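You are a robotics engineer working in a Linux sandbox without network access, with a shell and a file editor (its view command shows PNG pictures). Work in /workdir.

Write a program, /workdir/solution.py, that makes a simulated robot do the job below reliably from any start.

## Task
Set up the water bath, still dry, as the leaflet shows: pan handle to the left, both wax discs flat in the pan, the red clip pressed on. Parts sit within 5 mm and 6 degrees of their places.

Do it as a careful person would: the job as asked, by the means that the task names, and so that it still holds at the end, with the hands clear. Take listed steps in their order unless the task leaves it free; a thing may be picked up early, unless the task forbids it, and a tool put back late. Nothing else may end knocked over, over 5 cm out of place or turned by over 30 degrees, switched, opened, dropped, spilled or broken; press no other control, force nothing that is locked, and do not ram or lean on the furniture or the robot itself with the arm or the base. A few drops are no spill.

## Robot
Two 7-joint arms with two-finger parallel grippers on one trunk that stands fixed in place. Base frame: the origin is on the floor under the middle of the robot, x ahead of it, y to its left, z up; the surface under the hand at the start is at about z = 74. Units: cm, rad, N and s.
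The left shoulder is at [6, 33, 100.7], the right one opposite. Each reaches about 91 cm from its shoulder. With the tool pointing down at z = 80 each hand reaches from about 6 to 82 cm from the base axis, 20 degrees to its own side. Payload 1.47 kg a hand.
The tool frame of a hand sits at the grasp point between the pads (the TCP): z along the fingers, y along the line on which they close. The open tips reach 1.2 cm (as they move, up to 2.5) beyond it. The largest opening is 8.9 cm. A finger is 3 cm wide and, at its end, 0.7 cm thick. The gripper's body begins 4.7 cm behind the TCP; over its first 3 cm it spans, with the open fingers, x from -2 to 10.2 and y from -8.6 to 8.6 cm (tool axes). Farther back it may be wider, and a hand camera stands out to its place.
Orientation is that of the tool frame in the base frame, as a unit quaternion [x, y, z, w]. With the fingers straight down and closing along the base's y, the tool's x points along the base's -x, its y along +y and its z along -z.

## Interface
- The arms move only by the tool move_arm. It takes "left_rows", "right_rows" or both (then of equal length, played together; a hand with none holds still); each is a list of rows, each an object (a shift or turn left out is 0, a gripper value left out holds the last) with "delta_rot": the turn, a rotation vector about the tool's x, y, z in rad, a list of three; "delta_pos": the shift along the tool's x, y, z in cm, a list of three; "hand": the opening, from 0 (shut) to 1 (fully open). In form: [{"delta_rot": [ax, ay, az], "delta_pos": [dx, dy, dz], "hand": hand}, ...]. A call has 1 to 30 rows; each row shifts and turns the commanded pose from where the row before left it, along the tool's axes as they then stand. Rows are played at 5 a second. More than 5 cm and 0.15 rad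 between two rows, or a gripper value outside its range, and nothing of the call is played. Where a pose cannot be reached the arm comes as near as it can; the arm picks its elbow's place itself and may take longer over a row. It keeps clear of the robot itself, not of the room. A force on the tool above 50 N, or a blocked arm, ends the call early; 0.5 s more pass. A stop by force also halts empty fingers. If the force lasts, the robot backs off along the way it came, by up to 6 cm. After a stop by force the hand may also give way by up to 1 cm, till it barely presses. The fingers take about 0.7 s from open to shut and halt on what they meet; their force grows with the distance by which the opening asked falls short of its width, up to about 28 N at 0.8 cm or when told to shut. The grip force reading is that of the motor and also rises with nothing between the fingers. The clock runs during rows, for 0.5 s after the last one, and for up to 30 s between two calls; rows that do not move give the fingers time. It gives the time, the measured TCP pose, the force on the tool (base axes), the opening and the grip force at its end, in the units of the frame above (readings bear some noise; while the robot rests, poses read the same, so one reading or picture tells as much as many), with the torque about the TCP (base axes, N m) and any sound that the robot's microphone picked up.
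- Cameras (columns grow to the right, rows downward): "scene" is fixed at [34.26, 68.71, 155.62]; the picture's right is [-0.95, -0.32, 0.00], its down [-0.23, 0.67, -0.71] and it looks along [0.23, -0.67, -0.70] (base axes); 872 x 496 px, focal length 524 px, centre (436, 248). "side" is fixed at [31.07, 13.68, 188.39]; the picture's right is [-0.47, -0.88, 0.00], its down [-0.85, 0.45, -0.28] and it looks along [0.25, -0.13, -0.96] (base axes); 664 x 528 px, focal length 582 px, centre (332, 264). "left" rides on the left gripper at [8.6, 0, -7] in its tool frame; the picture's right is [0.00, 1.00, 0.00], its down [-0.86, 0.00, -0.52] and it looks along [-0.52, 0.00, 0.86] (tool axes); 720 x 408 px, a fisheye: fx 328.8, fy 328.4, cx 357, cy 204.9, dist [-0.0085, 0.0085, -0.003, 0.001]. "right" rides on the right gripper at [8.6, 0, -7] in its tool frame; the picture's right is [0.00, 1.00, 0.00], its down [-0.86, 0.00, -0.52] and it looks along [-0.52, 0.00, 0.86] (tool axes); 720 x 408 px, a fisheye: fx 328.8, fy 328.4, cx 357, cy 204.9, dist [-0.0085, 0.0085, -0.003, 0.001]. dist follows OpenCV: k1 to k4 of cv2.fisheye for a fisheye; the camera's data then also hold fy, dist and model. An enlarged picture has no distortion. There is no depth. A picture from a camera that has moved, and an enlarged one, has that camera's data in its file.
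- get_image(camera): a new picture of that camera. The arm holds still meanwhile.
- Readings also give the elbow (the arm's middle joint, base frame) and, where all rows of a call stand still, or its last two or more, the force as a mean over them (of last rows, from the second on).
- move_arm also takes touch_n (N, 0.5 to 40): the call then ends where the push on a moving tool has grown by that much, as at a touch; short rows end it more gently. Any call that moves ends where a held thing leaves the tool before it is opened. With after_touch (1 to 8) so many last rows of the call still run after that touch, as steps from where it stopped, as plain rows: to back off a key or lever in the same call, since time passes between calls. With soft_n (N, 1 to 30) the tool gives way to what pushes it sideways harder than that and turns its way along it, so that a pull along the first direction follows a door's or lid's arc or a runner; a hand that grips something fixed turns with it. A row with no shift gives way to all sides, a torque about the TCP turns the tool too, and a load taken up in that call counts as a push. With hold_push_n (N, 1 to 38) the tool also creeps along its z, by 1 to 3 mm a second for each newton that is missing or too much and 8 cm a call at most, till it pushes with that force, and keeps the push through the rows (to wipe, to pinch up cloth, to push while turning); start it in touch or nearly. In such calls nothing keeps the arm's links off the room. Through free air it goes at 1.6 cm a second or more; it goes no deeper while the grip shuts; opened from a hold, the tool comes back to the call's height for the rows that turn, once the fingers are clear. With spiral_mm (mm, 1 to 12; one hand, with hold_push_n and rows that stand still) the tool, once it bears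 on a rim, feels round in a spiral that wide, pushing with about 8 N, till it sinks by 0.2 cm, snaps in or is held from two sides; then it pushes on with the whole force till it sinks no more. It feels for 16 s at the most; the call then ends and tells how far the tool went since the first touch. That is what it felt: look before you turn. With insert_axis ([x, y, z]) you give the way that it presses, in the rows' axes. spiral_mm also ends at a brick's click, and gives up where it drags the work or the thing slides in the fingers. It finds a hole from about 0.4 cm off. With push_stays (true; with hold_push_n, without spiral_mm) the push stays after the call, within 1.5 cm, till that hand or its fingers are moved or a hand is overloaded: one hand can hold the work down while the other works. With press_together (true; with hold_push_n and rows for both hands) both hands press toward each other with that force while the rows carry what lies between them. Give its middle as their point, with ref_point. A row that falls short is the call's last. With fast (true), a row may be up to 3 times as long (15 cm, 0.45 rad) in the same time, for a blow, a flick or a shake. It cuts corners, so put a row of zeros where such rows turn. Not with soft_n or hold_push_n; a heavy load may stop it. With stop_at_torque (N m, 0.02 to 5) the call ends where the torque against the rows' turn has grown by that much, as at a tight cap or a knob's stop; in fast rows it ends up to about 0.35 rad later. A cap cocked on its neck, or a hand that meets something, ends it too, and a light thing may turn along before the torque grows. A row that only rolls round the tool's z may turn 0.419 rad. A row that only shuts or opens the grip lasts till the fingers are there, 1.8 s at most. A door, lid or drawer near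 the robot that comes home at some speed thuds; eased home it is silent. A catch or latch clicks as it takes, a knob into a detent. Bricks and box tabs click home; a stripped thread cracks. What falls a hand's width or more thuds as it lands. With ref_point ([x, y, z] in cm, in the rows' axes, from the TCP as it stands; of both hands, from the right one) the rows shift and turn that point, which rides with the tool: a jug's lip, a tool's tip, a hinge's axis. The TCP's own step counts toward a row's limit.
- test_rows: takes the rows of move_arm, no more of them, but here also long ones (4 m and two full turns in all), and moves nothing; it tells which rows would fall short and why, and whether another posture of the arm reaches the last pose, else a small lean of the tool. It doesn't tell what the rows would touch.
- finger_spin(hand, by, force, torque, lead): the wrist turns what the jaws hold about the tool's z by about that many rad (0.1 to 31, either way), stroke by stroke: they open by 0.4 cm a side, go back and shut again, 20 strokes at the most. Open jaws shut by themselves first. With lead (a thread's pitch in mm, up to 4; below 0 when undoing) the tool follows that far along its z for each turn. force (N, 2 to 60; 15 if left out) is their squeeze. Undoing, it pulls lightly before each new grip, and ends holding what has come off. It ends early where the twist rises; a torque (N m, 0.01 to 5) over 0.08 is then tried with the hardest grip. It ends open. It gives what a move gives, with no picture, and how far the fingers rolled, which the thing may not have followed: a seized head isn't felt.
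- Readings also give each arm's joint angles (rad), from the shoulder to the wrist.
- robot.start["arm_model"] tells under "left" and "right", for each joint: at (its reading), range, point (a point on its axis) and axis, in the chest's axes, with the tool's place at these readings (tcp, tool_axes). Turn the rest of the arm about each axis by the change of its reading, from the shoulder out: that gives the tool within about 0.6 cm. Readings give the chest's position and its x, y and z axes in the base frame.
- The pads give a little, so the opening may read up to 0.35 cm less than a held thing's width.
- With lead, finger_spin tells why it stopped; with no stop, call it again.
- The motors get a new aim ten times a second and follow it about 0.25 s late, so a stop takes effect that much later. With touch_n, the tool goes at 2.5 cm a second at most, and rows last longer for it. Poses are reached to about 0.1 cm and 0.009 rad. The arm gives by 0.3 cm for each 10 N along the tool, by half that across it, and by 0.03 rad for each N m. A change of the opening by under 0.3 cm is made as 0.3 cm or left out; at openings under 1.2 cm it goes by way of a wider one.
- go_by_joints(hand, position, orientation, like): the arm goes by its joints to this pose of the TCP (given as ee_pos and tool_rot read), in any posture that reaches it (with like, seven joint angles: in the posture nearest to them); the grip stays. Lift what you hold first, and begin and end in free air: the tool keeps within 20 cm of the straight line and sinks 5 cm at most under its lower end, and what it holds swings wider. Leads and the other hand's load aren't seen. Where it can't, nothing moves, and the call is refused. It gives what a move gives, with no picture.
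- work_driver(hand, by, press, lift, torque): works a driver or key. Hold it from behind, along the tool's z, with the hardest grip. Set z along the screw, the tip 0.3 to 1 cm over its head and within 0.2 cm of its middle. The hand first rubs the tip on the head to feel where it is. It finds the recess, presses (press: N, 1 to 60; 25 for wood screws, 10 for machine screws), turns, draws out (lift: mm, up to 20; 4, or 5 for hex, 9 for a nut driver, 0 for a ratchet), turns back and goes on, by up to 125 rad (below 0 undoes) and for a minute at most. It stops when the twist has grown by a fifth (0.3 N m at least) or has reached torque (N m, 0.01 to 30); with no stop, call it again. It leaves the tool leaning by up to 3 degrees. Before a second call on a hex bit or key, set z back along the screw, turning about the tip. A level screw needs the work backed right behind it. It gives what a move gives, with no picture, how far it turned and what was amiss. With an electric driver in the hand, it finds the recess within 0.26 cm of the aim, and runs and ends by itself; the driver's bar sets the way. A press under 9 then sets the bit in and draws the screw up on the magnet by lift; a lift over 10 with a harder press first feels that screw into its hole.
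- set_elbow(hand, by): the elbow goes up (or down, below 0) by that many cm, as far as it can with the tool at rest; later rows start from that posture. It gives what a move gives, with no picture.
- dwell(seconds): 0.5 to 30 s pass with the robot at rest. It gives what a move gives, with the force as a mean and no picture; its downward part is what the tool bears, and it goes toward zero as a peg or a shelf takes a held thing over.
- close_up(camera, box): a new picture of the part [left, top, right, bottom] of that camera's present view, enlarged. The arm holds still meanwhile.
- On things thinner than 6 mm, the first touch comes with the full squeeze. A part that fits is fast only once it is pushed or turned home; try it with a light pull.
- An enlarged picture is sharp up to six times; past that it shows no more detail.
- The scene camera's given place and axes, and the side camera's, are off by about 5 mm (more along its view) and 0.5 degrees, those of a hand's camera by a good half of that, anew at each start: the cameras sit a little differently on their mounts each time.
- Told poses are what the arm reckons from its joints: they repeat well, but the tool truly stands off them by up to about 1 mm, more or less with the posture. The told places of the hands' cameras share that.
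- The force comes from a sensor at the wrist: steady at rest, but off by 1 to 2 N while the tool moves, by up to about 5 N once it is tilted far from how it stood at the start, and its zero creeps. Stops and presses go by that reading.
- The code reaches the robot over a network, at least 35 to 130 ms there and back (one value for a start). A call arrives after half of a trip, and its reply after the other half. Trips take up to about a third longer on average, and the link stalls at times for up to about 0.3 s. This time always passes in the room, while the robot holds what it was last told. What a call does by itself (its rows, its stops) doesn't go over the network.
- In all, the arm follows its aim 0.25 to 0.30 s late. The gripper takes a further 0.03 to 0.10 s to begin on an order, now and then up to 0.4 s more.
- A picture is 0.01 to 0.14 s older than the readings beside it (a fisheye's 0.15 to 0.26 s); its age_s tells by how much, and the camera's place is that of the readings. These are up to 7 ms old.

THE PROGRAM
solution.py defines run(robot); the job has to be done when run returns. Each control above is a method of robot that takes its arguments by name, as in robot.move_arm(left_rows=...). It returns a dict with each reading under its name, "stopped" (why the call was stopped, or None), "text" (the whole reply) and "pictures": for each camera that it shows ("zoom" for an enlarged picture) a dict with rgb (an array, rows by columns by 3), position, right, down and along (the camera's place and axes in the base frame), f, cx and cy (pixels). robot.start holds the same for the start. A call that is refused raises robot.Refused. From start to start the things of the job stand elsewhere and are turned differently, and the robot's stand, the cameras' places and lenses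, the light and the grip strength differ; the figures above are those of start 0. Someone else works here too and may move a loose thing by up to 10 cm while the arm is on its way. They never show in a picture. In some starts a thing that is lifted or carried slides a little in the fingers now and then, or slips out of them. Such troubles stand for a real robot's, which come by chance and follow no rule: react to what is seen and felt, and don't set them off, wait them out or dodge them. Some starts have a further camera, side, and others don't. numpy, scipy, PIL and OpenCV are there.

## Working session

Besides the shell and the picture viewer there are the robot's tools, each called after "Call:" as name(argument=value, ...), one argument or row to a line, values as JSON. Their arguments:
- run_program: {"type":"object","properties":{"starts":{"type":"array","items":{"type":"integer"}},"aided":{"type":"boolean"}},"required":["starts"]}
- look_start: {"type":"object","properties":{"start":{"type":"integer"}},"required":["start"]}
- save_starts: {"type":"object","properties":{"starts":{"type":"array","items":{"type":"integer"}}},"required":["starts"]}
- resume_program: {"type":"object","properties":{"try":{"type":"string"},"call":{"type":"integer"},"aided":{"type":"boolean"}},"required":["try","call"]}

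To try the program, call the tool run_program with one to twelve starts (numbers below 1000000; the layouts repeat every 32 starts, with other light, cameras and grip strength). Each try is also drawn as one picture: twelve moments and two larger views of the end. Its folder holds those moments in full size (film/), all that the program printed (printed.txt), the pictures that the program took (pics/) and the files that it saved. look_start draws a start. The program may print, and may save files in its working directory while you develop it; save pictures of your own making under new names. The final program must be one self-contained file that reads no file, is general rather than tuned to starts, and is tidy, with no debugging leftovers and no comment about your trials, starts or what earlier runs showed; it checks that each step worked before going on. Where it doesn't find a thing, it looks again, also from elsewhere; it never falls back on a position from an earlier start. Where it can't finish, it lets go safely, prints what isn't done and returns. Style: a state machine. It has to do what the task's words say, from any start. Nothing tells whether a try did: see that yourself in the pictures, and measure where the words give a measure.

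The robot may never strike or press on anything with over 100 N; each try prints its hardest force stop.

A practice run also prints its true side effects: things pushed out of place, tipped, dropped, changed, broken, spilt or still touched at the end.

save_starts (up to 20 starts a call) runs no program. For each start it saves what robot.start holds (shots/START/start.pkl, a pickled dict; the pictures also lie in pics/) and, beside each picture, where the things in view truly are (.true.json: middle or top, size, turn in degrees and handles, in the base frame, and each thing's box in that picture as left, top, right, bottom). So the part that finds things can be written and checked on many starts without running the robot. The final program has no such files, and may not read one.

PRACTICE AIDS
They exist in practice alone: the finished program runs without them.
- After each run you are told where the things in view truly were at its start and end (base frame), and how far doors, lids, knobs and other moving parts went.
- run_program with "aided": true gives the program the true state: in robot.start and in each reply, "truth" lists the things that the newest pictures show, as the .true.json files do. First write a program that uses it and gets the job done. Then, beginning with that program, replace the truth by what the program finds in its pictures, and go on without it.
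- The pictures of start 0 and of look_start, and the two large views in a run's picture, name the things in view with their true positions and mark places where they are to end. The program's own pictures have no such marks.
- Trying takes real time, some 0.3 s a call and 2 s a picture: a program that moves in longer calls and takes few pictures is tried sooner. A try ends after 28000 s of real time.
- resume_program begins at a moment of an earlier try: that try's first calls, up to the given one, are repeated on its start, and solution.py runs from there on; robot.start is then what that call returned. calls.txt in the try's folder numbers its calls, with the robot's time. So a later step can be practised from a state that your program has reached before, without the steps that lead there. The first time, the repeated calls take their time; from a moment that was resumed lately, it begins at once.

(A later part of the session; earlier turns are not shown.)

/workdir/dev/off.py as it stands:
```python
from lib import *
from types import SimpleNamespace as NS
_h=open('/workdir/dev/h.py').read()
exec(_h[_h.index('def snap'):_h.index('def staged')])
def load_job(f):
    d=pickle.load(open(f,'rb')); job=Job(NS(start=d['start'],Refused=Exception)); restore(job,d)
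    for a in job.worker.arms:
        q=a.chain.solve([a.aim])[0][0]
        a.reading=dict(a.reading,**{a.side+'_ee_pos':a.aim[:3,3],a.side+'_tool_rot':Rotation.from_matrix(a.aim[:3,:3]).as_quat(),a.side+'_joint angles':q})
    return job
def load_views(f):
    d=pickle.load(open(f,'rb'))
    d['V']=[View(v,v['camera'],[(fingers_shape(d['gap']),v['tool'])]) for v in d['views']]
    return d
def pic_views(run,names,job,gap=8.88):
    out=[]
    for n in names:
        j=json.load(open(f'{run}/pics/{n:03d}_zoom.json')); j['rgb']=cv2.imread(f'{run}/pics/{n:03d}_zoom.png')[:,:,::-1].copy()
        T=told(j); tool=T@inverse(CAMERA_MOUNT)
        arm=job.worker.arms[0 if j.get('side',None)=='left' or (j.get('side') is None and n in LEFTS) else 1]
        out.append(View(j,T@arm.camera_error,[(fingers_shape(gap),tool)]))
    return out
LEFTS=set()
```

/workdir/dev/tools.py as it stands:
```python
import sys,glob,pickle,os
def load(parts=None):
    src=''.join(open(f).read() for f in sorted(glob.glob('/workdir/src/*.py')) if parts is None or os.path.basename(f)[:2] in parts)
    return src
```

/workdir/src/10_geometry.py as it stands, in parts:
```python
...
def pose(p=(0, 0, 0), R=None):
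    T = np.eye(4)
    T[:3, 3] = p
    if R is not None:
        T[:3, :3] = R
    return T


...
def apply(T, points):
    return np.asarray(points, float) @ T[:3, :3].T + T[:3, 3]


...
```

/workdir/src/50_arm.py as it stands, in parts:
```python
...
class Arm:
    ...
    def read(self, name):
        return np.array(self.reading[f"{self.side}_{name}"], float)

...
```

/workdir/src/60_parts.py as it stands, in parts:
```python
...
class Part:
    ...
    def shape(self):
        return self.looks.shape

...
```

```bash
cd /workdir && python3 - <<'EOF'
import sys; sys.path.insert(0,'dev'); from ed import sub
sub('40','for a in (0, -20, 20)]','for a in (0, -28, 28)]')
EOF
cat > dev/fin.py <<'EOF'
# final errors as the program sees them: to the warmer's axis / to the base
import sys,glob; sys.path.insert(0,'/workdir/dev')
from off import *
for pat in sys.argv[1:]:
  for d in sorted(glob.glob(f'/workdir/runs/{pat}_*')):
    f=glob.glob(d+'/s*_FINISH.pkl')
    if not f: continue
    job=load_job(f[0]); sc=job.scene
    if not all(p.placed for p in sc.parts): print(d[14:],'incomplete'); continue
    W=sc.warmer.pose; true=np.array([np.round((W[0,3]-3)/5)*5+3,np.round((W[1,3]-3)/5)*5+3])
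    out=[]
    for p in sc.parts[:6]:
        c=apply(p.pose,p.shape.centre*(p is sc.pan))[:2]-(W[:3,:3]@p.shape.centre*(p is sc.pan))[:2]
        out.append(f'{p.name[:3]} {np.linalg.norm(c-W[:2,3]):.2f}/{np.linalg.norm(c-p.base.pose[:2,3]):.2f}')
    log=open(d+'/dev.txt').read()
    print(d[14:],'Werr',(W[:2,3]-true).round(2),*out,'adj',log.count(' ADJUST'),'nud',log.count(' NUDGE'))
EOF
python3 dev/fin.py 039 040 041 042; grep -h -A14 " ADJUST" runs/04[012]*/dev.txt | grep -E "ADJUST|inspect|!!" | cut -c1-150 | head -50
```

```text
039_start10 Werr [0.02 0.03] pot 0.15/0.15 tri 0.12/0.10 col 0.23/0.09 pan 0.32/0.22 low 0.25/0.09 upp 0.24/0.08 adj 0 nud 1
039_start11 Werr [-0.07 -0.03] pot 0.20/0.20 tri 0.13/0.08 col 0.10/0.11 pan 0.21/0.12 low 0.17/0.07 upp 0.24/0.06 adj 0 nud 0
039_start12 Werr [ 0.03 -0.04] pot 0.08/0.08 tri 0.10/0.13 col 0.04/0.11 pan 0.23/0.19 low 0.34/0.17 upp 0.27/0.13 adj 0 nud 2
039_start13 Werr [-0.03 -0.02] pot 0.16/0.16 tri 0.16/0.09 col 0.09/0.07 pan 0.16/0.07 low 0.97/0.91 upp 0.25/0.09 adj 2 nud 3
039_start14 Werr [ 0.06 -0.05] pot 0.19/0.19 tri 0.15/0.14 col 0.24/0.22 pan 0.20/0.07 low 0.21/0.05 upp 0.05/0.15 adj 1 nud 2
039_start15 Werr [-0.13  0.08] pot 0.05/0.05 tri 0.08/0.06 col 0.15/0.11 pan 0.16/0.03 low 0.12/0.04 upp 0.10/0.05 adj 0 nud 2
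039_start16 incomplete
039_start17 Werr [-0.05  0.02] pot 0.10/0.10 tri 0.11/0.05 col 0.23/0.13 pan 0.29/0.11 low 0.26/0.06 upp 0.31/0.12 adj 1 nud 0
039_start18 incomplete
039_start19 incomplete
039_start20 Werr [ 0.02 -0.1 ] pot 0.19/0.19 tri 0.12/0.21 col 0.15/0.21 pan 0.09/0.10 low 0.16/0.08 upp 0.18/0.12 adj 1 nud 2
039_start9 incomplete
040_start13 Werr [-0.01 -0.02] pot 0.05/0.05 tri 0.03/0.07 col 0.18/0.18 pan 0.10/0.13 low 0.24/0.14 upp 0.33/0.22 adj 0 nud 1
040_start18 Werr [0.02 0.02] pot 0.19/0.19 tri 0.17/0.08 col 0.18/0.13 pan 0.13/0.16 low 0.41/0.21 upp 0.14/0.09 adj 0 nud 1
040_start19 Werr [0.   0.01] pot 0.15/0.15 tri 0.10/0.05 col 0.26/0.16 pan 0.06/0.31 low 0.37/0.39 upp 0.36/0.27 adj 2 nud 1
040_start37 Werr [0.04 0.04] pot 0.25/0.25 tri 0.06/0.24 col 0.08/0.21 pan 0.20/0.21 low 0.21/0.04 upp 0.18/0.03 adj 0 nud 0
040_start41 Werr [-0.09 -0.07] pot 0.13/0.13 tri 0.07/0.10 col 0.35/0.32 pan 0.15/0.29 low 0.29/0.18 upp 0.34/0.21 adj 2 nud 1
040_start43 Werr [-0.18 -0.08] pot 0.13/0.13 tri 0.09/0.04 col 0.35/0.45 pan 0.17/0.18 low 0.29/0.15 upp 0.33/0.21 adj 3 nud 3
040_start44 Werr [-0.05  0.01] pot 0.16/0.16 tri 0.18/0.15 col 0.18/0.10 pan 0.12/0.17 low 0.35/0.36 upp 0.13/0.15 adj 0 nud 3
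040_start50 Werr [-0.07 -0.  ] pot 0.07/0.07 tri 0.13/0.11 col 0.05/0.09 pan 0.07/0.11 low 0.27/0.17 upp 0.19/0.14 adj 0 nud 2
040_start52 Werr [-0.07 -0.16] pot 0.07/0.07 tri 0.07/0.07 col 0.26/0.20 pan 0.29/0.13 low 0.56/0.29 upp 0.68/0.42 adj 2 nud 1
040_start9 incomplete
041_start46 Werr [-0.1  -0.13] pot 0.07/0.07 tri 0.12/0.13 col 0.07/0.14 pan 0.21/0.22 low 0.08/0.12 upp 0.26/0.09 adj 0 nud 1
042_start64 incomplete
042_start65 Werr [-0.08 -0.03] pot 0.03/0.03 tri 0.15/0.12 col 0.12/0.13 pan 0.16/0.10 low 0.15/0.06 upp 0.17/0.03 adj 0 nud 0
042_start66 Werr [-0.03  0.03] pot 0.18/0.18 tri 0.07/0.12 col 0.00/0.18 pan 0.05/0.04 low 0.14/0.14 upp 0.16/0.15 adj 0 nud 1
042_start67 Werr [-0.03 -0.06] pot 0.11/0.11 tri 0.09/0.04 col 0.15/0.11 pan 0.30/0.17 low 0.36/0.04 upp 0.35/0.22 adj 0 nud 0
042_start68 Werr [-0.07 -0.  ] pot 0.31/0.31 tri 0.15/0.19 col 0.16/0.16 pan 0.30/0.16 low 0.21/0.28 upp 0.16/0.25 adj 0 nud 2
042_start70 Werr [ 0.03 -0.04] pot 0.12/0.12 tri 0.17/0.07 col 0.12/0.10 pan 0.21/0.18 low 0.25/0.06 upp 0.16/0.09 adj 1 nud 1
042_start71 Werr [-0.07 -0.05] pot 0.22/0.22 tri 0.07/0.15 col 0.04/0.21 pan 0.27/0.29 low 0.22/0.47 upp 0.13/0.19 adj 0 nud 3
042_start72 Werr [-0.01  0.02] pot 0.12/0.12 tri 0.13/0.03 col 0.14/0.17 pan 0.22/0.23 low 0.09/0.11 upp 0.16/0.07 adj 0 nud 1
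042_start74 Werr [-0.05 -0.08] pot 0.12/0.12 tri 0.03/0.13 col 0.26/0.15 pan 0.49/0.23 low 0.12/0.39 upp 0.53/0.08 adj 0 nud 2
042_start76 Werr [ 0.03 -0.02] pot 0.14/0.14 tri 0.14/0.04 col 0.09/0.18 pan 0.29/0.23 low 0.28/0.23 upp 0.31/0.14 adj 0 nud 3
042_start78 Werr [ 0.03 -0.13] pot 0.26/0.26 tri 0.25/0.10 col 0.21/0.11 pan 0.08/0.28 low 0.35/0.26 upp 0.33/0.26 adj 0 nud 5
042_start81 incomplete
#557 t952 w1083 cpu86 ADJUST collar
#557 t952 w1084 cpu87 ADJUST pan
  #583 inspect collar 0.86 [0.85 0.86] 326 d [ 0.01 -0.08 -0.07  0.    0.   -0.24] at [68.19 -1.79 86.33] tilt 0.0 hd 89.5
  #589 inspect pan 0.81 [0.84 0.79] 866 d [ 0.02  0.04 -0.02  0.02 -0.12  0.93] at [68.1  -1.82 83.08] tilt 0.0 hd -89.1
  #596 inspect upper wax disc 0.83 [0.86 0.81] 247 d [ 0.    0.04  0.04  0.01 -0.12  0.  ] at [68.32 -1.64 85.1 ] tilt 0.0 hd -177.5
  #602 inspect clip 0.87 [0.87 0.86] 433 d [ 0.06  0.06  0.15  0.02 -0.12  0.88] at [68.2  -5.54 91.76] tilt 0.0 hd -90.3
  #609 inspect thermometer 0.72 [0.72 0.73] 331 d [-0.04 -0.02  0.11  0.15  0.01  0.77] at [66.81 17.44 77.3 ] tilt 90.8 hd -177.6
#544 t1002 w1076 cpu107 ADJUST pan
  #567 inspect collar 0.86 [0.88 0.83] 316 d [-0.01  0.11 -0.07  0.   -0.    0.17] at [62.83  3.27 86.39] tilt 0.0 hd 90.5
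  #573 inspect pan 0.75 [0.73 0.77] 828 d [-0.07 -0.   -0.05  0.28  0.21  0.08] at [62.77  2.98 83.11] tilt 0.0 hd -90.2
  #579 inspect upper wax disc 0.78 [0.82 0.75] 203 d [-0.14  0.02 -0.02  0.28  0.21  0.  ] at [62.57  2.93 85.2 ] tilt 0.0 hd 13.7
  #585 inspect thermometer 0.84 [0.85 0.83] 209 d [-0.01 -0.09 -0.1   1.04  0.85 -0.  ] at [62.76  0.17 94.99] tilt 1.0 hd 150.2
#585 t1072 w1135 cpu113 ADJUST collar
#531 t927 w1016 cpu86 ADJUST pan
  !! Trouble('the pan sits badly in the fingers') [(array([ 0.31,  0.36,  0.24,  1.79, -0.02,  0.74, -0.55]), array([58.81,  1.  , 92.54]))]
  #570 inspect collar 0.84 [0.87 0.8 ] 315 d [ 0.06  0.08  0.03 -0.   -0.    0.2 ] at [62.73  3.01 86.42] tilt 0.0 hd 89.9
  #577 inspect pan 0.78 [0.79 0.78] 812 d [-0.19  0.27 -0.89  0.1   0.99  3.21] at [62.51  2.87 83.14] tilt 0.0 hd -87.7
  #583 inspect upper wax disc 0.87 [0.87 0.86] 222 d [-0.4   0.06 -0.04 -0.   -0.   -0.  ] at [62.34  2.85 85.16] tilt 0.0 hd 29.9
  #589 inspect thermometer 0.91 [0.9  0.92] 201 d [-0.08  0.18 -0.01  2.83 -0.04  0.  ] at [62.63  0.03 95.01] tilt 1.3 hd -88.9
#589 t1016 w1085 cpu94 ADJUST pan
  #612 inspect collar 0.86 [0.86 0.86] 295 d [-0.27 -0.06 -0.06  0.   -0.   -0.18] at [62.47  2.95 86.36] tilt 0.0 hd 89.7
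  #618 inspect pan 0.75 [0.76 0.74] 814 d [-0.09  0.03 -0.02  0.24  0.07  0.31] at [62.67  2.93 83.1 ] tilt 0.0 hd -89.6
  #624 inspect upper wax disc 0.77 [0.79 0.76] 235 d [-0.04  0.2   0.1   0.24  0.07 -0.  ] at [62.54  3.09 85.24] tilt 0.0 hd 27.7
  #630 inspect thermometer 0.82 [0.82 0.82] 213 d [-0.03  0.06 -0.    0.78  0.47  0.01] at [62.73  0.17 95.01] tilt 1.8 hd -91.1
#630 t1083 w1148 cpu100 ADJUST collar
#462 t838 w909 cpu70 ADJUST pan
  !! Trouble('the pan sits badly in the fingers') [(array([ 0.19,  0.23,  0.19,  1.97,  0.11,  0.7 , -0.8 ]), array([58.88, 10.74, 92.52]))]
  #502 inspect collar 0.82 [0.83 0.81] 294 d [-0.09 -0.14 -0.03 -0.    0.   -0.37] at [62.82 12.6  86.37] tilt 0.0 hd 89.6
  #508 inspect pan 0.78 [0.76 0.79] 816 d [-0.   -1.08 -1.27 -8.6  -0.18  2.53] at [62.65 12.51 83.13] tilt 0.0 hd -88.5
  #514 inspect upper wax disc 0.84 [0.85 0.83] 212 d [-0.54 -0.2   0.01  0.   -0.   -0.  ] at [62.28 12.33 85.17] tilt 0.0 hd -44.8
  #520 inspect thermometer 0.8 [0.82 0.78] 232 d [-0.08  0.08 -0.   -0.   -0.    0.  ] at [62.73  9.7  94.98] tilt 0.0 hd -120.0
#520 t939 w988 cpu78 ADJUST pan
  #544 inspect collar 0.78 [0.84 0.73] 321 d [-0.09  0.07  0.05 -0.    0.    0.69] at [62.73 12.67 86.42] tilt 0.0 hd 90.3
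  #550 inspect pan 0.74 [0.75 0.72] 819 d [-0.04 -0.1   0.05  0.02  0.18  0.38] at [62.82 12.58 83.12] tilt 0.0 hd -90.0
  #556 inspect upper wax disc 0.88 [0.86 0.9 ] 246 d [-0.01 -0.17 -0.03  0.02  0.18 -0.02] at [62.48 12.34 85.08] tilt 0.0 hd -46.7
  #562 inspect thermometer 0.88 [0.83 0.92] 220 d [ 0.04 -0.11  0.07  0.04 -0.6   0.  ] at [62.86  9.76 94.99] tilt 0.8 hd -121.8
#422 t768 w854 cpu83 ADJUST collar
  #430 inspect thermometer 0.78 [0.71 0.85] 335 d [-0.31  0.11  0.04 -0.56  0.    0.97] at [53.43 34.36 77.28] tilt 90.6 hd -82.3
#499 t919 w1000 cpu93 ADJUST pan
  !! Trouble('the pan sits badly in the fingers') [(array([ 0.44,  0.35,  0.08,  1.79,  0.07,  0.74, -0.61]), array([59.11,  1.68, 92.51]))]
  #539 inspect collar 0.86 [0.87 0.86] 298 d [-0.15  0.1   0.1  -0.   -0.    0.06] at [62.8   3.32 86.51] tilt 0.0 hd 89.7
  #546 inspect pan 0.59 [0.64 0.54] 838 d [-0.26  0.09 -0.74 -0.27  0.5  -3.45] at [62.65  3.46 83.27] tilt 0.0 hd -95.7
  #552 inspect upper wax disc 0.67 [0.69 0.66] 244 d [-0.33 -0.05  0.17 -0.    0.    0.  ] at [62.81  3.33 85.34] tilt 0.0 hd -45.0
  #559 inspect thermometer 0.84 [0.84 0.84] 215 d [-0.19 -0.11  0.09  0.   -0.   -0.  ] at [62.81  0.6  95.11] tilt 0.0 hd -105.3
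#559 t1019 w1089 cpu111 ADJUST pan
  #582 inspect collar 0.84 [0.86 0.82] 313 d [ 0.09 -0.05 -0.1   0.    0.   -0.06] at [62.9   3.27 86.41] tilt 0.0 hd 89.7
  #588 inspect pan 0.73 [0.73 0.74] 825 d [ 0.01  0.   -0.07 -0.06 -0.18  0.15] at [62.91  3.23 83.15] tilt 0.0 hd -89.7
  #595 inspect upper wax disc 0.74 [0.82 0.66] 240 d [ 0.06  0.06 -0.1  -0.06 -0.18  0.  ] at [63.14  3.17 85.19] tilt 0.0 hd -39.1
  #602 inspect thermometer 0.78 [0.76 0.8 ] 209 d [-0.47 -0.04 -0.08 -0.06 -0.18  0.  ] at [62.92  0.34 94.96] tilt 0.0 hd -99.4
  #609 inspect thermometer 0.78 [0.8  0.76] 211 d [-0.01  0.    0.03 -0.   -0.    0.  ] at [62.92  0.35 94.99] tilt 0.0 hd -99.4
```

```bash
cd /workdir; ls; wc -l src/*.py; cat dev/b.py
```

```text
dev
pics
runs
shots
solution.py
src
start0
tmp
    19 src/00_head.py
   295 src/10_geometry.py
   117 src/20_shapes.py
   186 src/30_edges.py
   248 src/40_search.py
   225 src/50_arm.py
   282 src/60_parts.py
   362 src/70_planner.py
   398 src/80_skills.py
   315 src/90_job.py
  2447 total
# usage: b.py "{opts}" [extra files]   |  b.py final
import sys; sys.path.insert(0,'/workdir/dev')
from tools import load
s=load()
if sys.argv[1:]!=['final']:
    s+=open('/workdir/dev/h.py').read().replace('__OPT__',sys.argv[1] if len(sys.argv)>1 else '{}')
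    for f in sys.argv[2:]: s+='\n'+open(f).read()
open('/workdir/solution.py','w').write(s); compile(s,'solution.py','exec')
```

```bash
cd /workdir; cat src/90_job.py
```

```text
# ---------------------------------------------------------------------------------------------
# The job
# ---------------------------------------------------------------------------------------------

WANTED, ENOUGH, ALLOWED = (0.27, 2.5 * DEG), (0.42, 4.5 * DEG), (0.5, 6 * DEG)
AWKWARD, NEAR = 3.5, 0.9
MOST_PICKS, MOST_ADJUSTMENTS, MOST_TROUBLES = 14, 8, 24


class State(Enum):
    START = auto()
    SURVEY = auto()
    CHOOSE = auto()
    CHECK = auto()
    PLAN = auto()
    CLEAR = auto()
    SHOVE = auto()
    PICK = auto()
    SET_DOWN = auto()
    CARRY = auto()
    ALIGN = auto()
    PLACE = auto()
    PRESS = auto()
    ADJUST = auto()
    NUDGE = auto()
    REVIEW = auto()
    RECOVER = auto()
    FINISH = auto()
    END = auto()


class Job:
    """The state machine.  Each state is a method that returns the next state."""

    def __init__(self, robot):
        self.robot, self.worker = robot, Worker(robot)
        self.scene = self.worker.scene
        self.part = self.move = self.put = None
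        self.measured = self.to_seat = self.snapped = self.reviewed = False
        self.foreseen = set()
        self.troubles = 0

    def run(self, state=State.START):
        while state is not State.END:
            try:
                state = getattr(self, state.name.lower())()
            except (Trouble, self.robot.Refused) as trouble:
                print(f"{state.name.lower()}: {trouble}")
                if state in (State.PICK, State.CARRY, State.ALIGN, State.PLACE):
                    self.move.pick.grasp.cost += 0.7
                self.troubles += 1
                state = State.RECOVER if self.troubles < MOST_TROUBLES else State.FINISH

    def planner(self, part, grasps=None):
        return Planner(self.scene, self.worker.arms, part, grasps)

    def start(self):
        for arm in self.worker.arms:
            arm.go_by_joints(arm.parking)
        return State.SURVEY

    def survey(self):
        """Find everything that is loose, and measure the warmer, on which all else is centred."""
        warmer = self.scene.warmer
        self.worker.survey(thorough=self.troubles > 0)
        if warmer.pose is None:
            raise Trouble("the warmer is not in sight")
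        if not self.measured:
            self.worker.inspect(warmer)
            self.measured, warmer.misses = True, []
        return State.REVIEW

    def choose(self):
        """Put right what sits a little off.  Else take the leaflet's next part, unless a later
        one has to be moved out of a spot that will be too tight by its turn."""
        scene = self.scene
        lower, upper = scene.discs
        for self.part in scene.in_sight():
            if self.part.follows or self.part is lower or self.part.adjustments >= MOST_ADJUSTMENTS:
                continue
            built_on = any(part.placed for part in scene.after(self.part))
            limits = ENOUGH if built_on or self.part.adjustments > 2 else WANTED
            if not all(scene.within(part, *limits) for part in (scene.discs if self.part is upper else [self.part])):
                return State.NUDGE if self.part is upper else State.ADJUST
        waiting = [part for part in scene.parts if not part.placed]
        if not waiting:
            return State.FINISH if self.reviewed else State.REVIEW
        self.part = waiting[0]
        if self.part.pose is None:
            raise Lost(f"the {self.part.name} is not in sight")
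        for later in waiting[1:]:
            if later.pose is not None and later not in self.foreseen and later.shape.radius < 5:
                self.foreseen.add(later)
                if self.planner(later).direct(AWKWARD) is None:
                    self.part = later
                    break
        return State.CHECK

    def check(self):
        """See from close by whether the part is in its seat."""
        scene, part = self.scene, self.part
        if part is scene.clip and scene.in_turn(part) and not part.picks:
            self.worker.inspect(part.base)
        self.worker.inspect(part)
        part.placed = scene.in_turn(part) and scene.seated(part)
        if part.placed and part is scene.clip and not self.snapped:
            part.placed = False
            return State.PRESS
        return State.CHOOSE if part.placed else State.PLAN

    def plan(self):
        scene, part = self.scene, self.part
        if part.picks >= MOST_PICKS:
            return State.FINISH
        planner = self.planner(part)
        direct, detour = planner.direct(), None
        if direct is None:
            detour = planner.detour()
        elif direct.cost > AWKWARD and not part.picks:
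            detour = planner.by_spot(direct.cost - 0.5)
        self.move, self.to_seat = detour or direct, detour is None
        if detour is None and not scene.in_turn(part):
            return State.CHOOSE
        return State.PICK if self.move else State.CLEAR

    def clear(self):
        """Set aside a loose neighbour of a part that cannot be grasped."""
        for other in self.scene.neighbours(self.part):
            self.worker.inspect(other)
            move = self.planner(other).detour()
            if move and other.picks < MOST_PICKS / 2:
                self.part, self.move, self.to_seat = other, move, False
                return State.PICK
        return State.SHOVE

    def shove(self):
        """Push a part out of a spot that is too tight for any grasp, or else drag it by its top."""
        worker, part, planner = self.worker, self.part, self.planner(self.part)
        part.picks += 1
        if move := planner.shove(planner.tips_behind):
            part.pose = shifted(part.pose, worker.shove(move))
        elif move := planner.shove(planner.tips_on_top):
            worker.slide(move.pick, (move.put.place - part.pose)[:3, 3], 3.0)
            worker.leave(move.put)
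            part.pose = move.put.place
        else:
            raise Trouble(f"the {part.name} cannot be grasped where it lies")
        return State.CHECK

    def pick(self):
        worker, part, hold = self.worker, self.part, self.move.pick
        if not worker.approach(part, hold, hold.gap):
            return State.CHECK
        part.picks, part.adjustments, part.misses, self.reviewed = part.picks + 1, 0, [], False
        worker.grasp(part, hold)
        worker.lift(hold.standoff)
        worker.measure_grip()
        self.put = self.move.put
        return State.CARRY if self.to_seat else State.SET_DOWN

    def set_down(self):
        self.worker.set_down(self.put.place)
        if separation(self.part.pose, self.put.place)[0] > 2.0:
            self.move.pick.grasp.cost += 1.0
        return State.CHOOSE

    def plan_put(self):
        """The hold that seats the part as it now sits in the fingers, at best turned as planned."""
        worker, part = self.worker, self.part
        seat = part.nearest_alike(self.scene.seat(part), self.put.place)
        if part.placed:
            return replace(self.put, grasp=worker.grip, place=seat)
        planner = Planner(self.scene, [worker.arm], part, [worker.grip])
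        for site in planner.seat_sites([seat]) + planner.seats:
            if site.hold(0):
                return site.hold(0)
        raise Trouble(f"the {part.name} sits badly in the fingers")

    def hover(self):
        """Take the part over its seat.  Returns by what distance and angle it had to be moved."""
        worker = self.worker
        self.put = self.plan_put()
        above = shifted(self.put.tool, self.part.hover * EZ)
        distance, angle = separation(worker.arm.aim, above)
        if distance < 1.2 and angle < 8 * DEG:
            worker.arm.follow([above], step=0.5, turn_step=0.05)
        else:
            worker.travel(worker.arm, above)
        return distance, angle

    def carry(self):
        """Bring the part over its seat, till the camera sees it there."""
        worker, part = self.worker, self.part
        self.hover()
        for _ in range(4):
            worker.measure_grip()
            worker.glance(part.base)
            distance, angle = self.hover()
            if distance < 0.3 and angle < 2 * DEG:
                return State.ALIGN if part.follows else State.PLACE
        raise Trouble(f"the {part.name} does not stay put in the fingers")

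    def align(self):
        """Line a close-fitting part up with its base, as the other hand's camera sees them."""
        for _ in range(4):
            self.worker.watch()
            distance, angle = self.hover()
            if distance < 0.5 and angle < 3 * DEG:
                return State.PLACE
        raise Trouble(f"the {self.part.name} does not stay put in the fingers")

    def place(self):
        """Lower the part onto its seat, and let go."""
        worker, part = self.worker, self.part
        if not (part.follows or part.falls[0]):
            worker.lower(self.put, -NEAR)
            worker.measure_grip()
            self.put = self.plan_put()
        seat = self.scene.seat(part)
        worker.lower(self.put, 0 if self.put.place[2, 3] > seat[2, 3] + 0.1 else 0.5)
        worker.release(self.put)
        part.pose = shifted(part.pose, (seat[2, 3] - part.pose[2, 3]) * EZ)
        if not part.placed:
            return State.CHECK
        for rider in self.scene.parts:
            if rider.rests_on(part):
                rider.pose = part.pose @ inverse(self.move.pick.place) @ rider.pose
        return State.REVIEW

    def press(self):
        """Press the clip home with the shut fingertips."""
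        worker, clip = self.worker, self.part
        clip.pose = pose(clip.pose[:3, 3], clip.base.pose[:3, :3])
        hold = self.planner(clip, CLIP_TOUCHES).hold_in_place()
        if hold is None:
            raise Trouble("the clip cannot be reached to press it")
        self.snapped, self.reviewed = worker.touch(hold) and worker.push_home(), False
        worker.leave(hold)
        if not self.snapped:
            hold.grasp.cost += 1.0
            raise Trouble("the clip did not snap on")
        worker.travel(hold.arm, hold.arm.aim, FULL_GAP)
        clip.placed = True
        return State.REVIEW

    def adjust(self):
        """Lift a seated part a little, with all that it carries, to place it better."""
        worker, part = self.worker, self.part
        hold = self.planner(part).hold_in_place()
        part.adjustments += 1 if hold else MOST_ADJUSTMENTS
        if hold is None:
            return State.CHOOSE
        self.move, self.put, self.reviewed = Move(hold, hold), hold, False
        hold.grasp.cost += 0.3
        if not worker.approach(part, hold, hold.gap):
            return State.REVIEW
        worker.grasp(part, hold)
        worker.lift(NEAR * EZ)
        return State.PLACE

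    def nudge(self):
        """Slide the wax discs with the shut fingertips: under a light push the upper one slides
        on the lower one, and under a firm push both go together."""
        worker, (lower, upper) = self.worker, self.scene.discs
        hold = self.planner(upper, DISC_TOUCHES).hold_in_place()
        low, high = [(self.scene.seat(disc) - disc.pose)[:3, 3] * [1, 1, 0] for disc in (lower, upper)]
        alone = np.linalg.norm(high - low) > WANTED[0] and upper.adjustments % 2 == 0
        shift, push, discs = (high - low, 1.0, [upper]) if alone else ((high + low) / 2, 5.0, [lower, upper])
        upper.adjustments += 1 if hold else MOST_ADJUSTMENTS
        if hold is None or np.linalg.norm(shift) < 0.15:
            return State.CHOOSE
        self.reviewed = False
        if worker.slide(hold, 1.15 * shift, push):
            for disc in discs:
                disc.pose = shifted(disc.pose, shift)
        worker.leave(hold)
        return State.CHECK

    def review(self):
        """Look over what has been built."""
        scene, in_sight = self.scene, self.scene.in_sight()
        for part in scene.parts:
            if part.placed and part.follows:
                part.pose = scene.seat(part)
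            if part in in_sight:
                part.placed = False
                self.worker.inspect(part)
                part.placed = scene.seated(part)
        self.reviewed = True
        return State.CHOOSE

    def recover(self):
        self.worker.free_hand()
        self.foreseen.clear()
        return State.SURVEY

    def finish(self):
        """Leave both hands empty and clear, and tell what is not done."""
        worker, scene = self.worker, self.scene
        with suppress(Trouble, self.robot.Refused):
            worker.free_hand()
        with suppress(Trouble, self.robot.Refused):
            if worker.held:
                worker.let_go()
            worker.park()
        faults = [f"the {part.name} is not {'within its tolerance' if part.placed else 'in place'}"
                  for part in scene.parts if not (part.placed and scene.within(part, *ALLOWED))]
        print("Not done: " + "; ".join(faults) if faults else "The water bath is set up.")
        return State.END


def run(robot):
    Job(robot).run()
```

```bash
cd /workdir; cat src/60_parts.py
```

```text
# ---------------------------------------------------------------------------------------------
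# The parts, their grasps and their places
# ---------------------------------------------------------------------------------------------

@dataclass(eq=False)
class Grasp:
    """The TCP's pose in a part's frame, the width between the pads, how poor a hold it is, and
    whether it serves to seat the part or only to move it about."""
    tool: np.ndarray
    width: float
    cost: float = 0.0
    seats: bool = True


def pinches(point, across, down, width, bite, leans, spins=(0,), cost=0.0, slide=1.0, seats=True):
    """Grasps that close along `across` on a point, with the pads' lowest corner `bite` past it.
    They lean about the closing line, slide towards that corner, and spin about the part's z."""
    grasps = []
    for spin, lean, y in itertools.product(spins, leans, (across, -across)):
        z = turn(lean * DEG * across) @ down
        x = np.cross(y, z)
        dip = x @ down
        aside = np.clip(3 * dip, -slide, slide)
        depth = (bite - (PAD_CORNER - abs(aside)) * abs(dip)) / (z @ down)
        tool = pose(point - aside * x + (depth - finger_reach(width)) * z, np.column_stack([x, y, z]))
        grasps.append(Grasp(pose(R=turn(spin * EZ)) @ tool, width, cost + abs(lean) / 50, seats))
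    return grasps


def touches(point, leans):
    """Poses of the shut fingertips, with their face or their lowest corner just over a point."""
    grasps = []
    for yaw, lean in itertools.product(yaws(12), leans):
        R = tool_down(yaw, lean * DEG)
        tip = (-np.sign(lean) * (PAD_CORNER - 0.1), 0, finger_reach(0))
        grasps.append(Grasp(pose(point + 0.5 * EZ - R @ tip, R), 0, abs(lean) / 10))
    return grasps


def either_way(*leans):
    return [0] + [sign * lean for lean in leans for sign in both(1)]


def either_side(point, across, down, width, bite, leans, cost=1.0, slide=0.0):
    """Grasps that only move a thing about, and their mirror images in y where those differ."""
    return [grasp for mirror in ((1, 1, 1), (1, -1, 1))[:1 + bool(down[1])]
            for grasp in pinches(np.multiply(point, mirror), across, unit(down) * mirror, width, bite, leans,
                                 cost=cost, slide=slide, seats=False)]


POT_GRASPS = pinches((6.94, 0, 4.8), EX, -EZ, 0.44, 1.5, either_way(15, 30), yaws(24), slide=0)
TRIVET_GRASPS = (pinches((0.6, 0, 1.0), EY, -EZ, 7.58, 0.75, either_way(8, 16, 30), yaws(3), slide=0)
                 + pinches((2.92, 0, 1.0), EX, -EZ, 1.73, 0.75, either_way(10), cost=0.5, slide=0,
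                           spins=[(gap + off) * DEG for gap in (60, 180, 300) for off in either_way(10, 20)])
                 + pinches((5.6, 0, 1.0), EY, -EZ, 0.54, 0.75, either_way(15, 30, 45), yaws(3), 1.5, slide=0))
COLLAR_GRASPS = pinches((5.85, 0, 0.9), EX, -EZ, 3.49, 0.65, either_way(8, 16), yaws(24), slide=0)
PAN_GRASPS = (pinches((4.13, 0, 7.2), unit(EX - 0.078 * EZ), unit(-EZ - 0.078 * EX), 0.6, 1.4,
                      either_way(15, 30, 45), yaws(24)[2:-1], slide=0)
              + pinches((-7.8, 0, 7.8), EY, -EZ, 1.74, 1.3, either_way(15, 30, 45), cost=1.5, slide=0)
              + either_side((-7.8, 0, 7.82), EZ, EY, 1.37, 1.2, either_way(15, 30))
              + either_side((TAB_X, 1.0, 10.1), EX, (0, 1, -0.45), 0.3, 0, either_way(10)))
DISC_GRASPS = (pinches((0, 0, 1.1), EX, -EZ, 5.18, 0.7, either_way(4, 8), yaws(8, np.pi), slide=0)
               + pinches((0, 0, 1.1), EX, -EZ, 5.18, 0.8, either_way(16, 30, 45)[1:], yaws(8, np.pi), seats=False)
               + pinches((0, 0, 0.8), EZ, -EX, 1.6, 0.5, [0], yaws(12), 1.0, seats=False))
CLIP_GRASPS = (pinches((SLOT_X, 0, 1.5), EY, -EZ, 2.36, 0.9, either_way(10, 20, 30, 45, 60))
               + pinches((0, 0, 1.6), EX, -EZ, 3.28, 0.9, either_way(10, 20, 30, 45, 60), cost=1.5)
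               + pinches((SLOT_X, 0, 1.5), EY, -EZ, 2.36, 0.2, either_way(30), cost=2.0, slide=0, seats=False)
               + [grasp for point, across, down, width in (
                   ((0.45, 0, 1.2), EY, (1, 0, -1), 2.36), ((0.45, 0, 1.0), EY, (1, 0, 1), 2.36),
                   ((0, 0, 1.2), EX, (0, 1, -1), 3.28))
                  for grasp in either_side(point, across, down, width, 0, [0])]
               + [grasp for point, across, down, width in (
                   ((0, 0, 1.6), EX, EY, 3.28), ((SLOT_X, 0, 1.1), EZ, EY, 2.2),
                   ((0, 0, 1.2), EX, EZ, 3.28), ((SLOT_X, 0, 1.1), EY, EZ, 2.36),
                   ((0.6, 0, 1.1), EY, EX, 2.36), ((0.6, 0, 1.1), EZ, EX, 2.2))
                  for grasp in either_side(point, across, down, width, 0.65, either_way(15, 30, 45, 60), slide=0.7)
                  + either_side(point, across, down, width, -0.1, [0], 2.0)]
               + [grasp for point, across, down, width in (
                   ((-1.45, 0, 1.6), EY, -EZ, 1.6), ((-1.45, 0, 1.6), EY, EZ, 1.6), ((-0.9, 0, 1.6), EY, EX, 1.6),
                   ((-1.45, 0, 1.6), EZ, EY, 1.2), ((-0.9, 0, 1.6), EZ, EX, 1.2),
                   ((SLOT_X, 0, 0.6), EX, EZ, 1.38), ((SLOT_X, 0, -0.7), EX, EY, 1.38))
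                  for grasp in either_side(point, across, down, width, 0.1, [0], 2.5)])
DIAL_GRASPS = pinches((0, 0, 0.61), EY, -EX, 3.78, 1.3, (0, -15, -25, -35, -45, -55), yaws(24), slide=0.6)
THERMOMETER_GRASPS = ([grasp for grasp in DIAL_GRASPS if grasp.tool[2, 0] < 1e-6]
                      + [grasp for z, bite, cost in ((-3.0, 1.1, 1.5), (-3.0, 0.6, 2.0), (-5.5, 0.6, 2.5))
                         for grasp in pinches((0, 0, z), EY, -EX, 0.28, bite, either_way(20, 45),
                                              yaws(24), cost, 0, seats=False)]
                      + pinches((0, 0, 0.61), EZ, -EX, 1.22, -0.65, [0], yaws(24), 3.0, seats=False))
CLIP_TOUCHES = touches((SLOT_X, 0, CLIP_TOP), either_way(12, 24))
DISC_TOUCHES = touches((0, 0, 1.6), either_way(12, 24))
LOOSE_TOUCHES = touches(np.zeros(3), either_way(15, 30, 45, 60))

ANY_SPIN = yaws(24)
CLOSE_BLUR = (0.4, 0.25, 0.15, 0.08, 0.05, 0.03)


@dataclass(eq=False)
class Part:
    """A thing of the job.  Its seat lies at `offset` from its `base`, and `spins` are the turns
    about its axis that leave it as it is.  A part that `follows` is fitted to its base.

    On its way down it is clear of the rest `hover` above its seat, has `play` to the sides, which
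    the camera may misjudge by `doubt`, and can no longer miss from `guided` above its seat.  It is
    let go at one of the heights `falls`, and is in its seat within a `leeway` of distance, height
    and tilt.  If it has tumbled, it may be righted by way of `halfway`.
    At first it may be on one of its `stands`; `misses` are poses at which it was sought in vain."""
    name: str
    looks: Looks
    grasps: list = ()
    spins: tuple = (0.0,)
    base: "Part" = None
    offset: tuple = (0, 0, 0)
    follows: bool = False
    hover: float = 0.0
    play: tuple = (0.15, 0.15)
    doubt: tuple = (0.15, 0.15)
    guided: float = 0.45
    falls: tuple = (0.0,)
    leeway: tuple = (1.8, 0.4, 4 * DEG)
    halfway: tuple = ()
    stands: list = ()
    misses: list = field(default_factory=list)
    pose: np.ndarray = None
    placed: bool = False
    picks: int = 0
    adjustments: int = 0

    @property
    def shape(self):
        return self.looks.shape

    def outline(self, scale):
        return apply(self.pose, self.shape.centre + scale * (self.shape.outline - self.shape.centre))

    @property
    def top(self):
        """The point over its middle that is as high as the part."""
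        return np.append(apply(self.pose, self.shape.centre)[:2], self.outline(1)[:, 2].max())

    @property
    def foot(self):
        return self.top - np.ptp(self.outline(1)[:, 2]) * EZ

    def alike(self, T):
        return [T @ pose(R=turn(spin * EZ)) for spin in self.spins]

    def nearest_alike(self, T, other):
        return min(self.alike(T), key=lambda same: separation(same, other)[1])

    def errors(self, place):
        """By what distance and angle the part misses a place."""
        distance, angle = separation(self.pose, self.nearest_alike(place, self.pose))
        if self.spins is ANY_SPIN:
            angle = angle_between(self.pose[:3, 2], place[:3, 2])
        elif len(self.spins) == 1:
            distance = max(distance, np.linalg.norm(apply(self.pose, self.shape.centre) - apply(place, self.shape.centre)))
        return distance, angle

    def rests_on(self, other):
        return self.placed and self.base is not None and (self.base is other or self.base.rests_on(other))

    def fit(self, starts, views, others, hold=None):
        """The best fit to some views, searching narrowly and widely from each of some poses.
        The first is the likeliest, and a spin that does not show stays as it is there."""
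        def worth(fit):
            distance, angle = separation(fit.pose, starts[0])
            return fit.score * fit.count ** 0.25 * (1 - 0.03 * distance - 0.3 * angle)

        fits = [fit_shape(self.shape, start, views, others, CLOSE_BLUR[widest:], hold)
                for start in starts for widest in (3, 2, 0)]
        if self.spins is ANY_SPIN:
            R = starts[0][:3, :3]
            for fit in fits:
                fit.pose = pose(fit.pose[:3, 3], turn_onto(R[:, 2], fit.pose[:3, 2]) @ R)
        return max(fits, key=worth)

    def settled(self, fit, views, others):
        """A fit, set level if the views bear that out as well."""
        if tilt(fit.pose) < 12 * DEG:
            level = self.fit([levelled(fit.pose, self.shape.centre)], views, others, LEVEL)
            if level.score > fit.score - 0.04 or self.base is None:
                return level
        return fit


class Scene:
    """What is known to stand where.  The parts are in the leaflet's order."""

    def __init__(self):
        self.warmer = Part("warmer", WARMER_LOOKS, placed=True)
        self.pot = Part("pot", POT_LOOKS, POT_GRASPS, yaws(2), self.warmer, (0, 0, PLATE_TOP), hover=2.0)
        self.trivet = Part("trivet", TRIVET_LOOKS, TRIVET_GRASPS, yaws(3), self.pot, (0, 0, 0.47),
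                           hover=7.3, falls=(0, 0.3, 0.6, 1.2))
        self.collar = Part("collar", COLLAR_LOOKS, COLLAR_GRASPS, yaws(2), self.pot, (0, 0, 5.33), hover=2.5)
        self.pan = Part("pan", PAN_LOOKS, PAN_GRASPS, (0,), self.collar, (0, 0, -3.3), hover=6.2,
                        play=(0.25, 0.25), doubt=(0.25, 0.25))
        self.discs = [Part(f"{name} wax disc", DISC_LOOKS, DISC_GRASPS, ANY_SPIN, self.pan, (0, 0, z),
                           hover=3.0, falls=np.array([7.7, 8.2]) - z, leeway=(1.8, 0.8, 20 * DEG))
                      for name, z in (("lower", 0.35), ("upper", 1.95))]
        self.clip = Part("clip", CLIP_LOOKS, CLIP_GRASPS, (0,), self.pan, (TAB_X - SLOT_X, 0, 8.65),
                         follows=True, hover=3.2, play=(0.025, 0.15), doubt=(0.1, 0.15), guided=1.1,
                         leeway=(0.5, 0.4, 9 * DEG), halfway=CLIP_ON_END, stands=ON_PEG)
        self.thermometer = Part("thermometer", THERMOMETER_LOOKS, THERMOMETER_GRASPS, ANY_SPIN, self.clip,
                                (EYE_X, 0, CLIP_TOP + 1.0), follows=True, hover=8.0, play=(0.12, 0.12),
                                doubt=(0.12, 0.12), guided=4.0, leeway=(0.9, 0.4, 9 * DEG), stands=IN_BLOCK)
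        self.parts = [self.pot, self.trivet, self.collar, self.pan, *self.discs, self.clip, self.thermometer]
        self.covers = {self.pot: self.collar, self.trivet: self.collar, self.discs[0]: self.discs[1],
                       self.clip: self.thermometer}
        self.leaflet = None

    @property
    def board_level(self):
        return 0.0 if self.warmer.pose is None else self.warmer.pose[2, 3]

    @property
    def table_level(self):
        return self.board_level - BOARD_THICKNESS

    def ground(self):
        return [(shape, self.warmer.pose) for shape in (BOARD, TABLE) if self.warmer.pose is not None]

    def fixtures(self):
        if self.warmer.pose is None:
            return []
        return [(shape, self.warmer.pose) for shape in (BLOCK, PEG)] + [self.leaflet] * bool(self.leaflet)

    def things(self, without=None):
        """All that stands on the ground, as (shape, pose) pairs."""
        return self.fixtures() + [(part.shape, part.pose) for part in [self.warmer] + self.parts
                                  if part is not without and part.pose is not None]

    def let_fall(self, part):
        """Take a part that has left the fingers to lie on whatever was under it."""
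        under = self.things(part) + self.ground()
        while part.pose[2, 3] > self.table_level and clearance(part.shape, part.pose, under, 1) > 0.5:
            part.pose = shifted(part.pose, -0.5 * EZ)

    def neighbours(self, part):
        """The loose parts that lie close to one."""
        return [other for other in self.parts if not (other is part or other.placed or other.pose is None)
                and clearance(part.shape, part.pose, [(other.shape, other.pose)], 2.5) < 2.5]

    def before(self, part):
        return self.parts[:self.parts.index(part)]

    def after(self, part):
        return self.parts[self.parts.index(part) + 1:]

    def things_at_turn(self, part):
        """What will stand around when all parts before this one are in their places."""
        return (self.fixtures()
                + [(p.shape, p.pose if p.placed else self.seat(p)) for p in [self.warmer] + self.before(part)]
                + [(p.shape, p.pose) for p in self.after(part) if p.pose is not None])

    def in_turn(self, part):
        return all(earlier.placed for earlier in self.before(part))

    def in_sight(self):
        """The parts of the bath that no other covers."""
        return [part for part in self.parts if part.placed and not (part in self.covers and self.covers[part].placed)]

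    def seat(self, part):
        """Where a part belongs.  Unless it follows its base, it is centred between that and the warmer."""
        base = part.base.pose if part.base.placed else self.seat(part.base)
        if not part.follows:
            aside = (self.warmer.pose[:3, 3] - base[:3, 3]) * [0.5, 0.5, 0]
            base = pose(base[:3, 3] + aside, self.warmer.pose[:3, :3])
        return base @ pose(part.offset)

    def seated(self, part):
        """Whether a part lies in its seat, if perhaps a little shifted or turned."""
        seat = self.seat(part)
        distance, angle = part.errors(seat)
        most_distance, most_height, most_tilt = part.leeway
        return (distance < most_distance and angle < 25 * DEG
                and abs(part.pose[2, 3] - seat[2, 3]) < most_height and tilt(part.pose) < most_tilt)

    def within(self, part, most_distance, most_angle):
        distance, angle = part.errors(self.seat(part))
        return distance < most_distance and angle < most_angle
```

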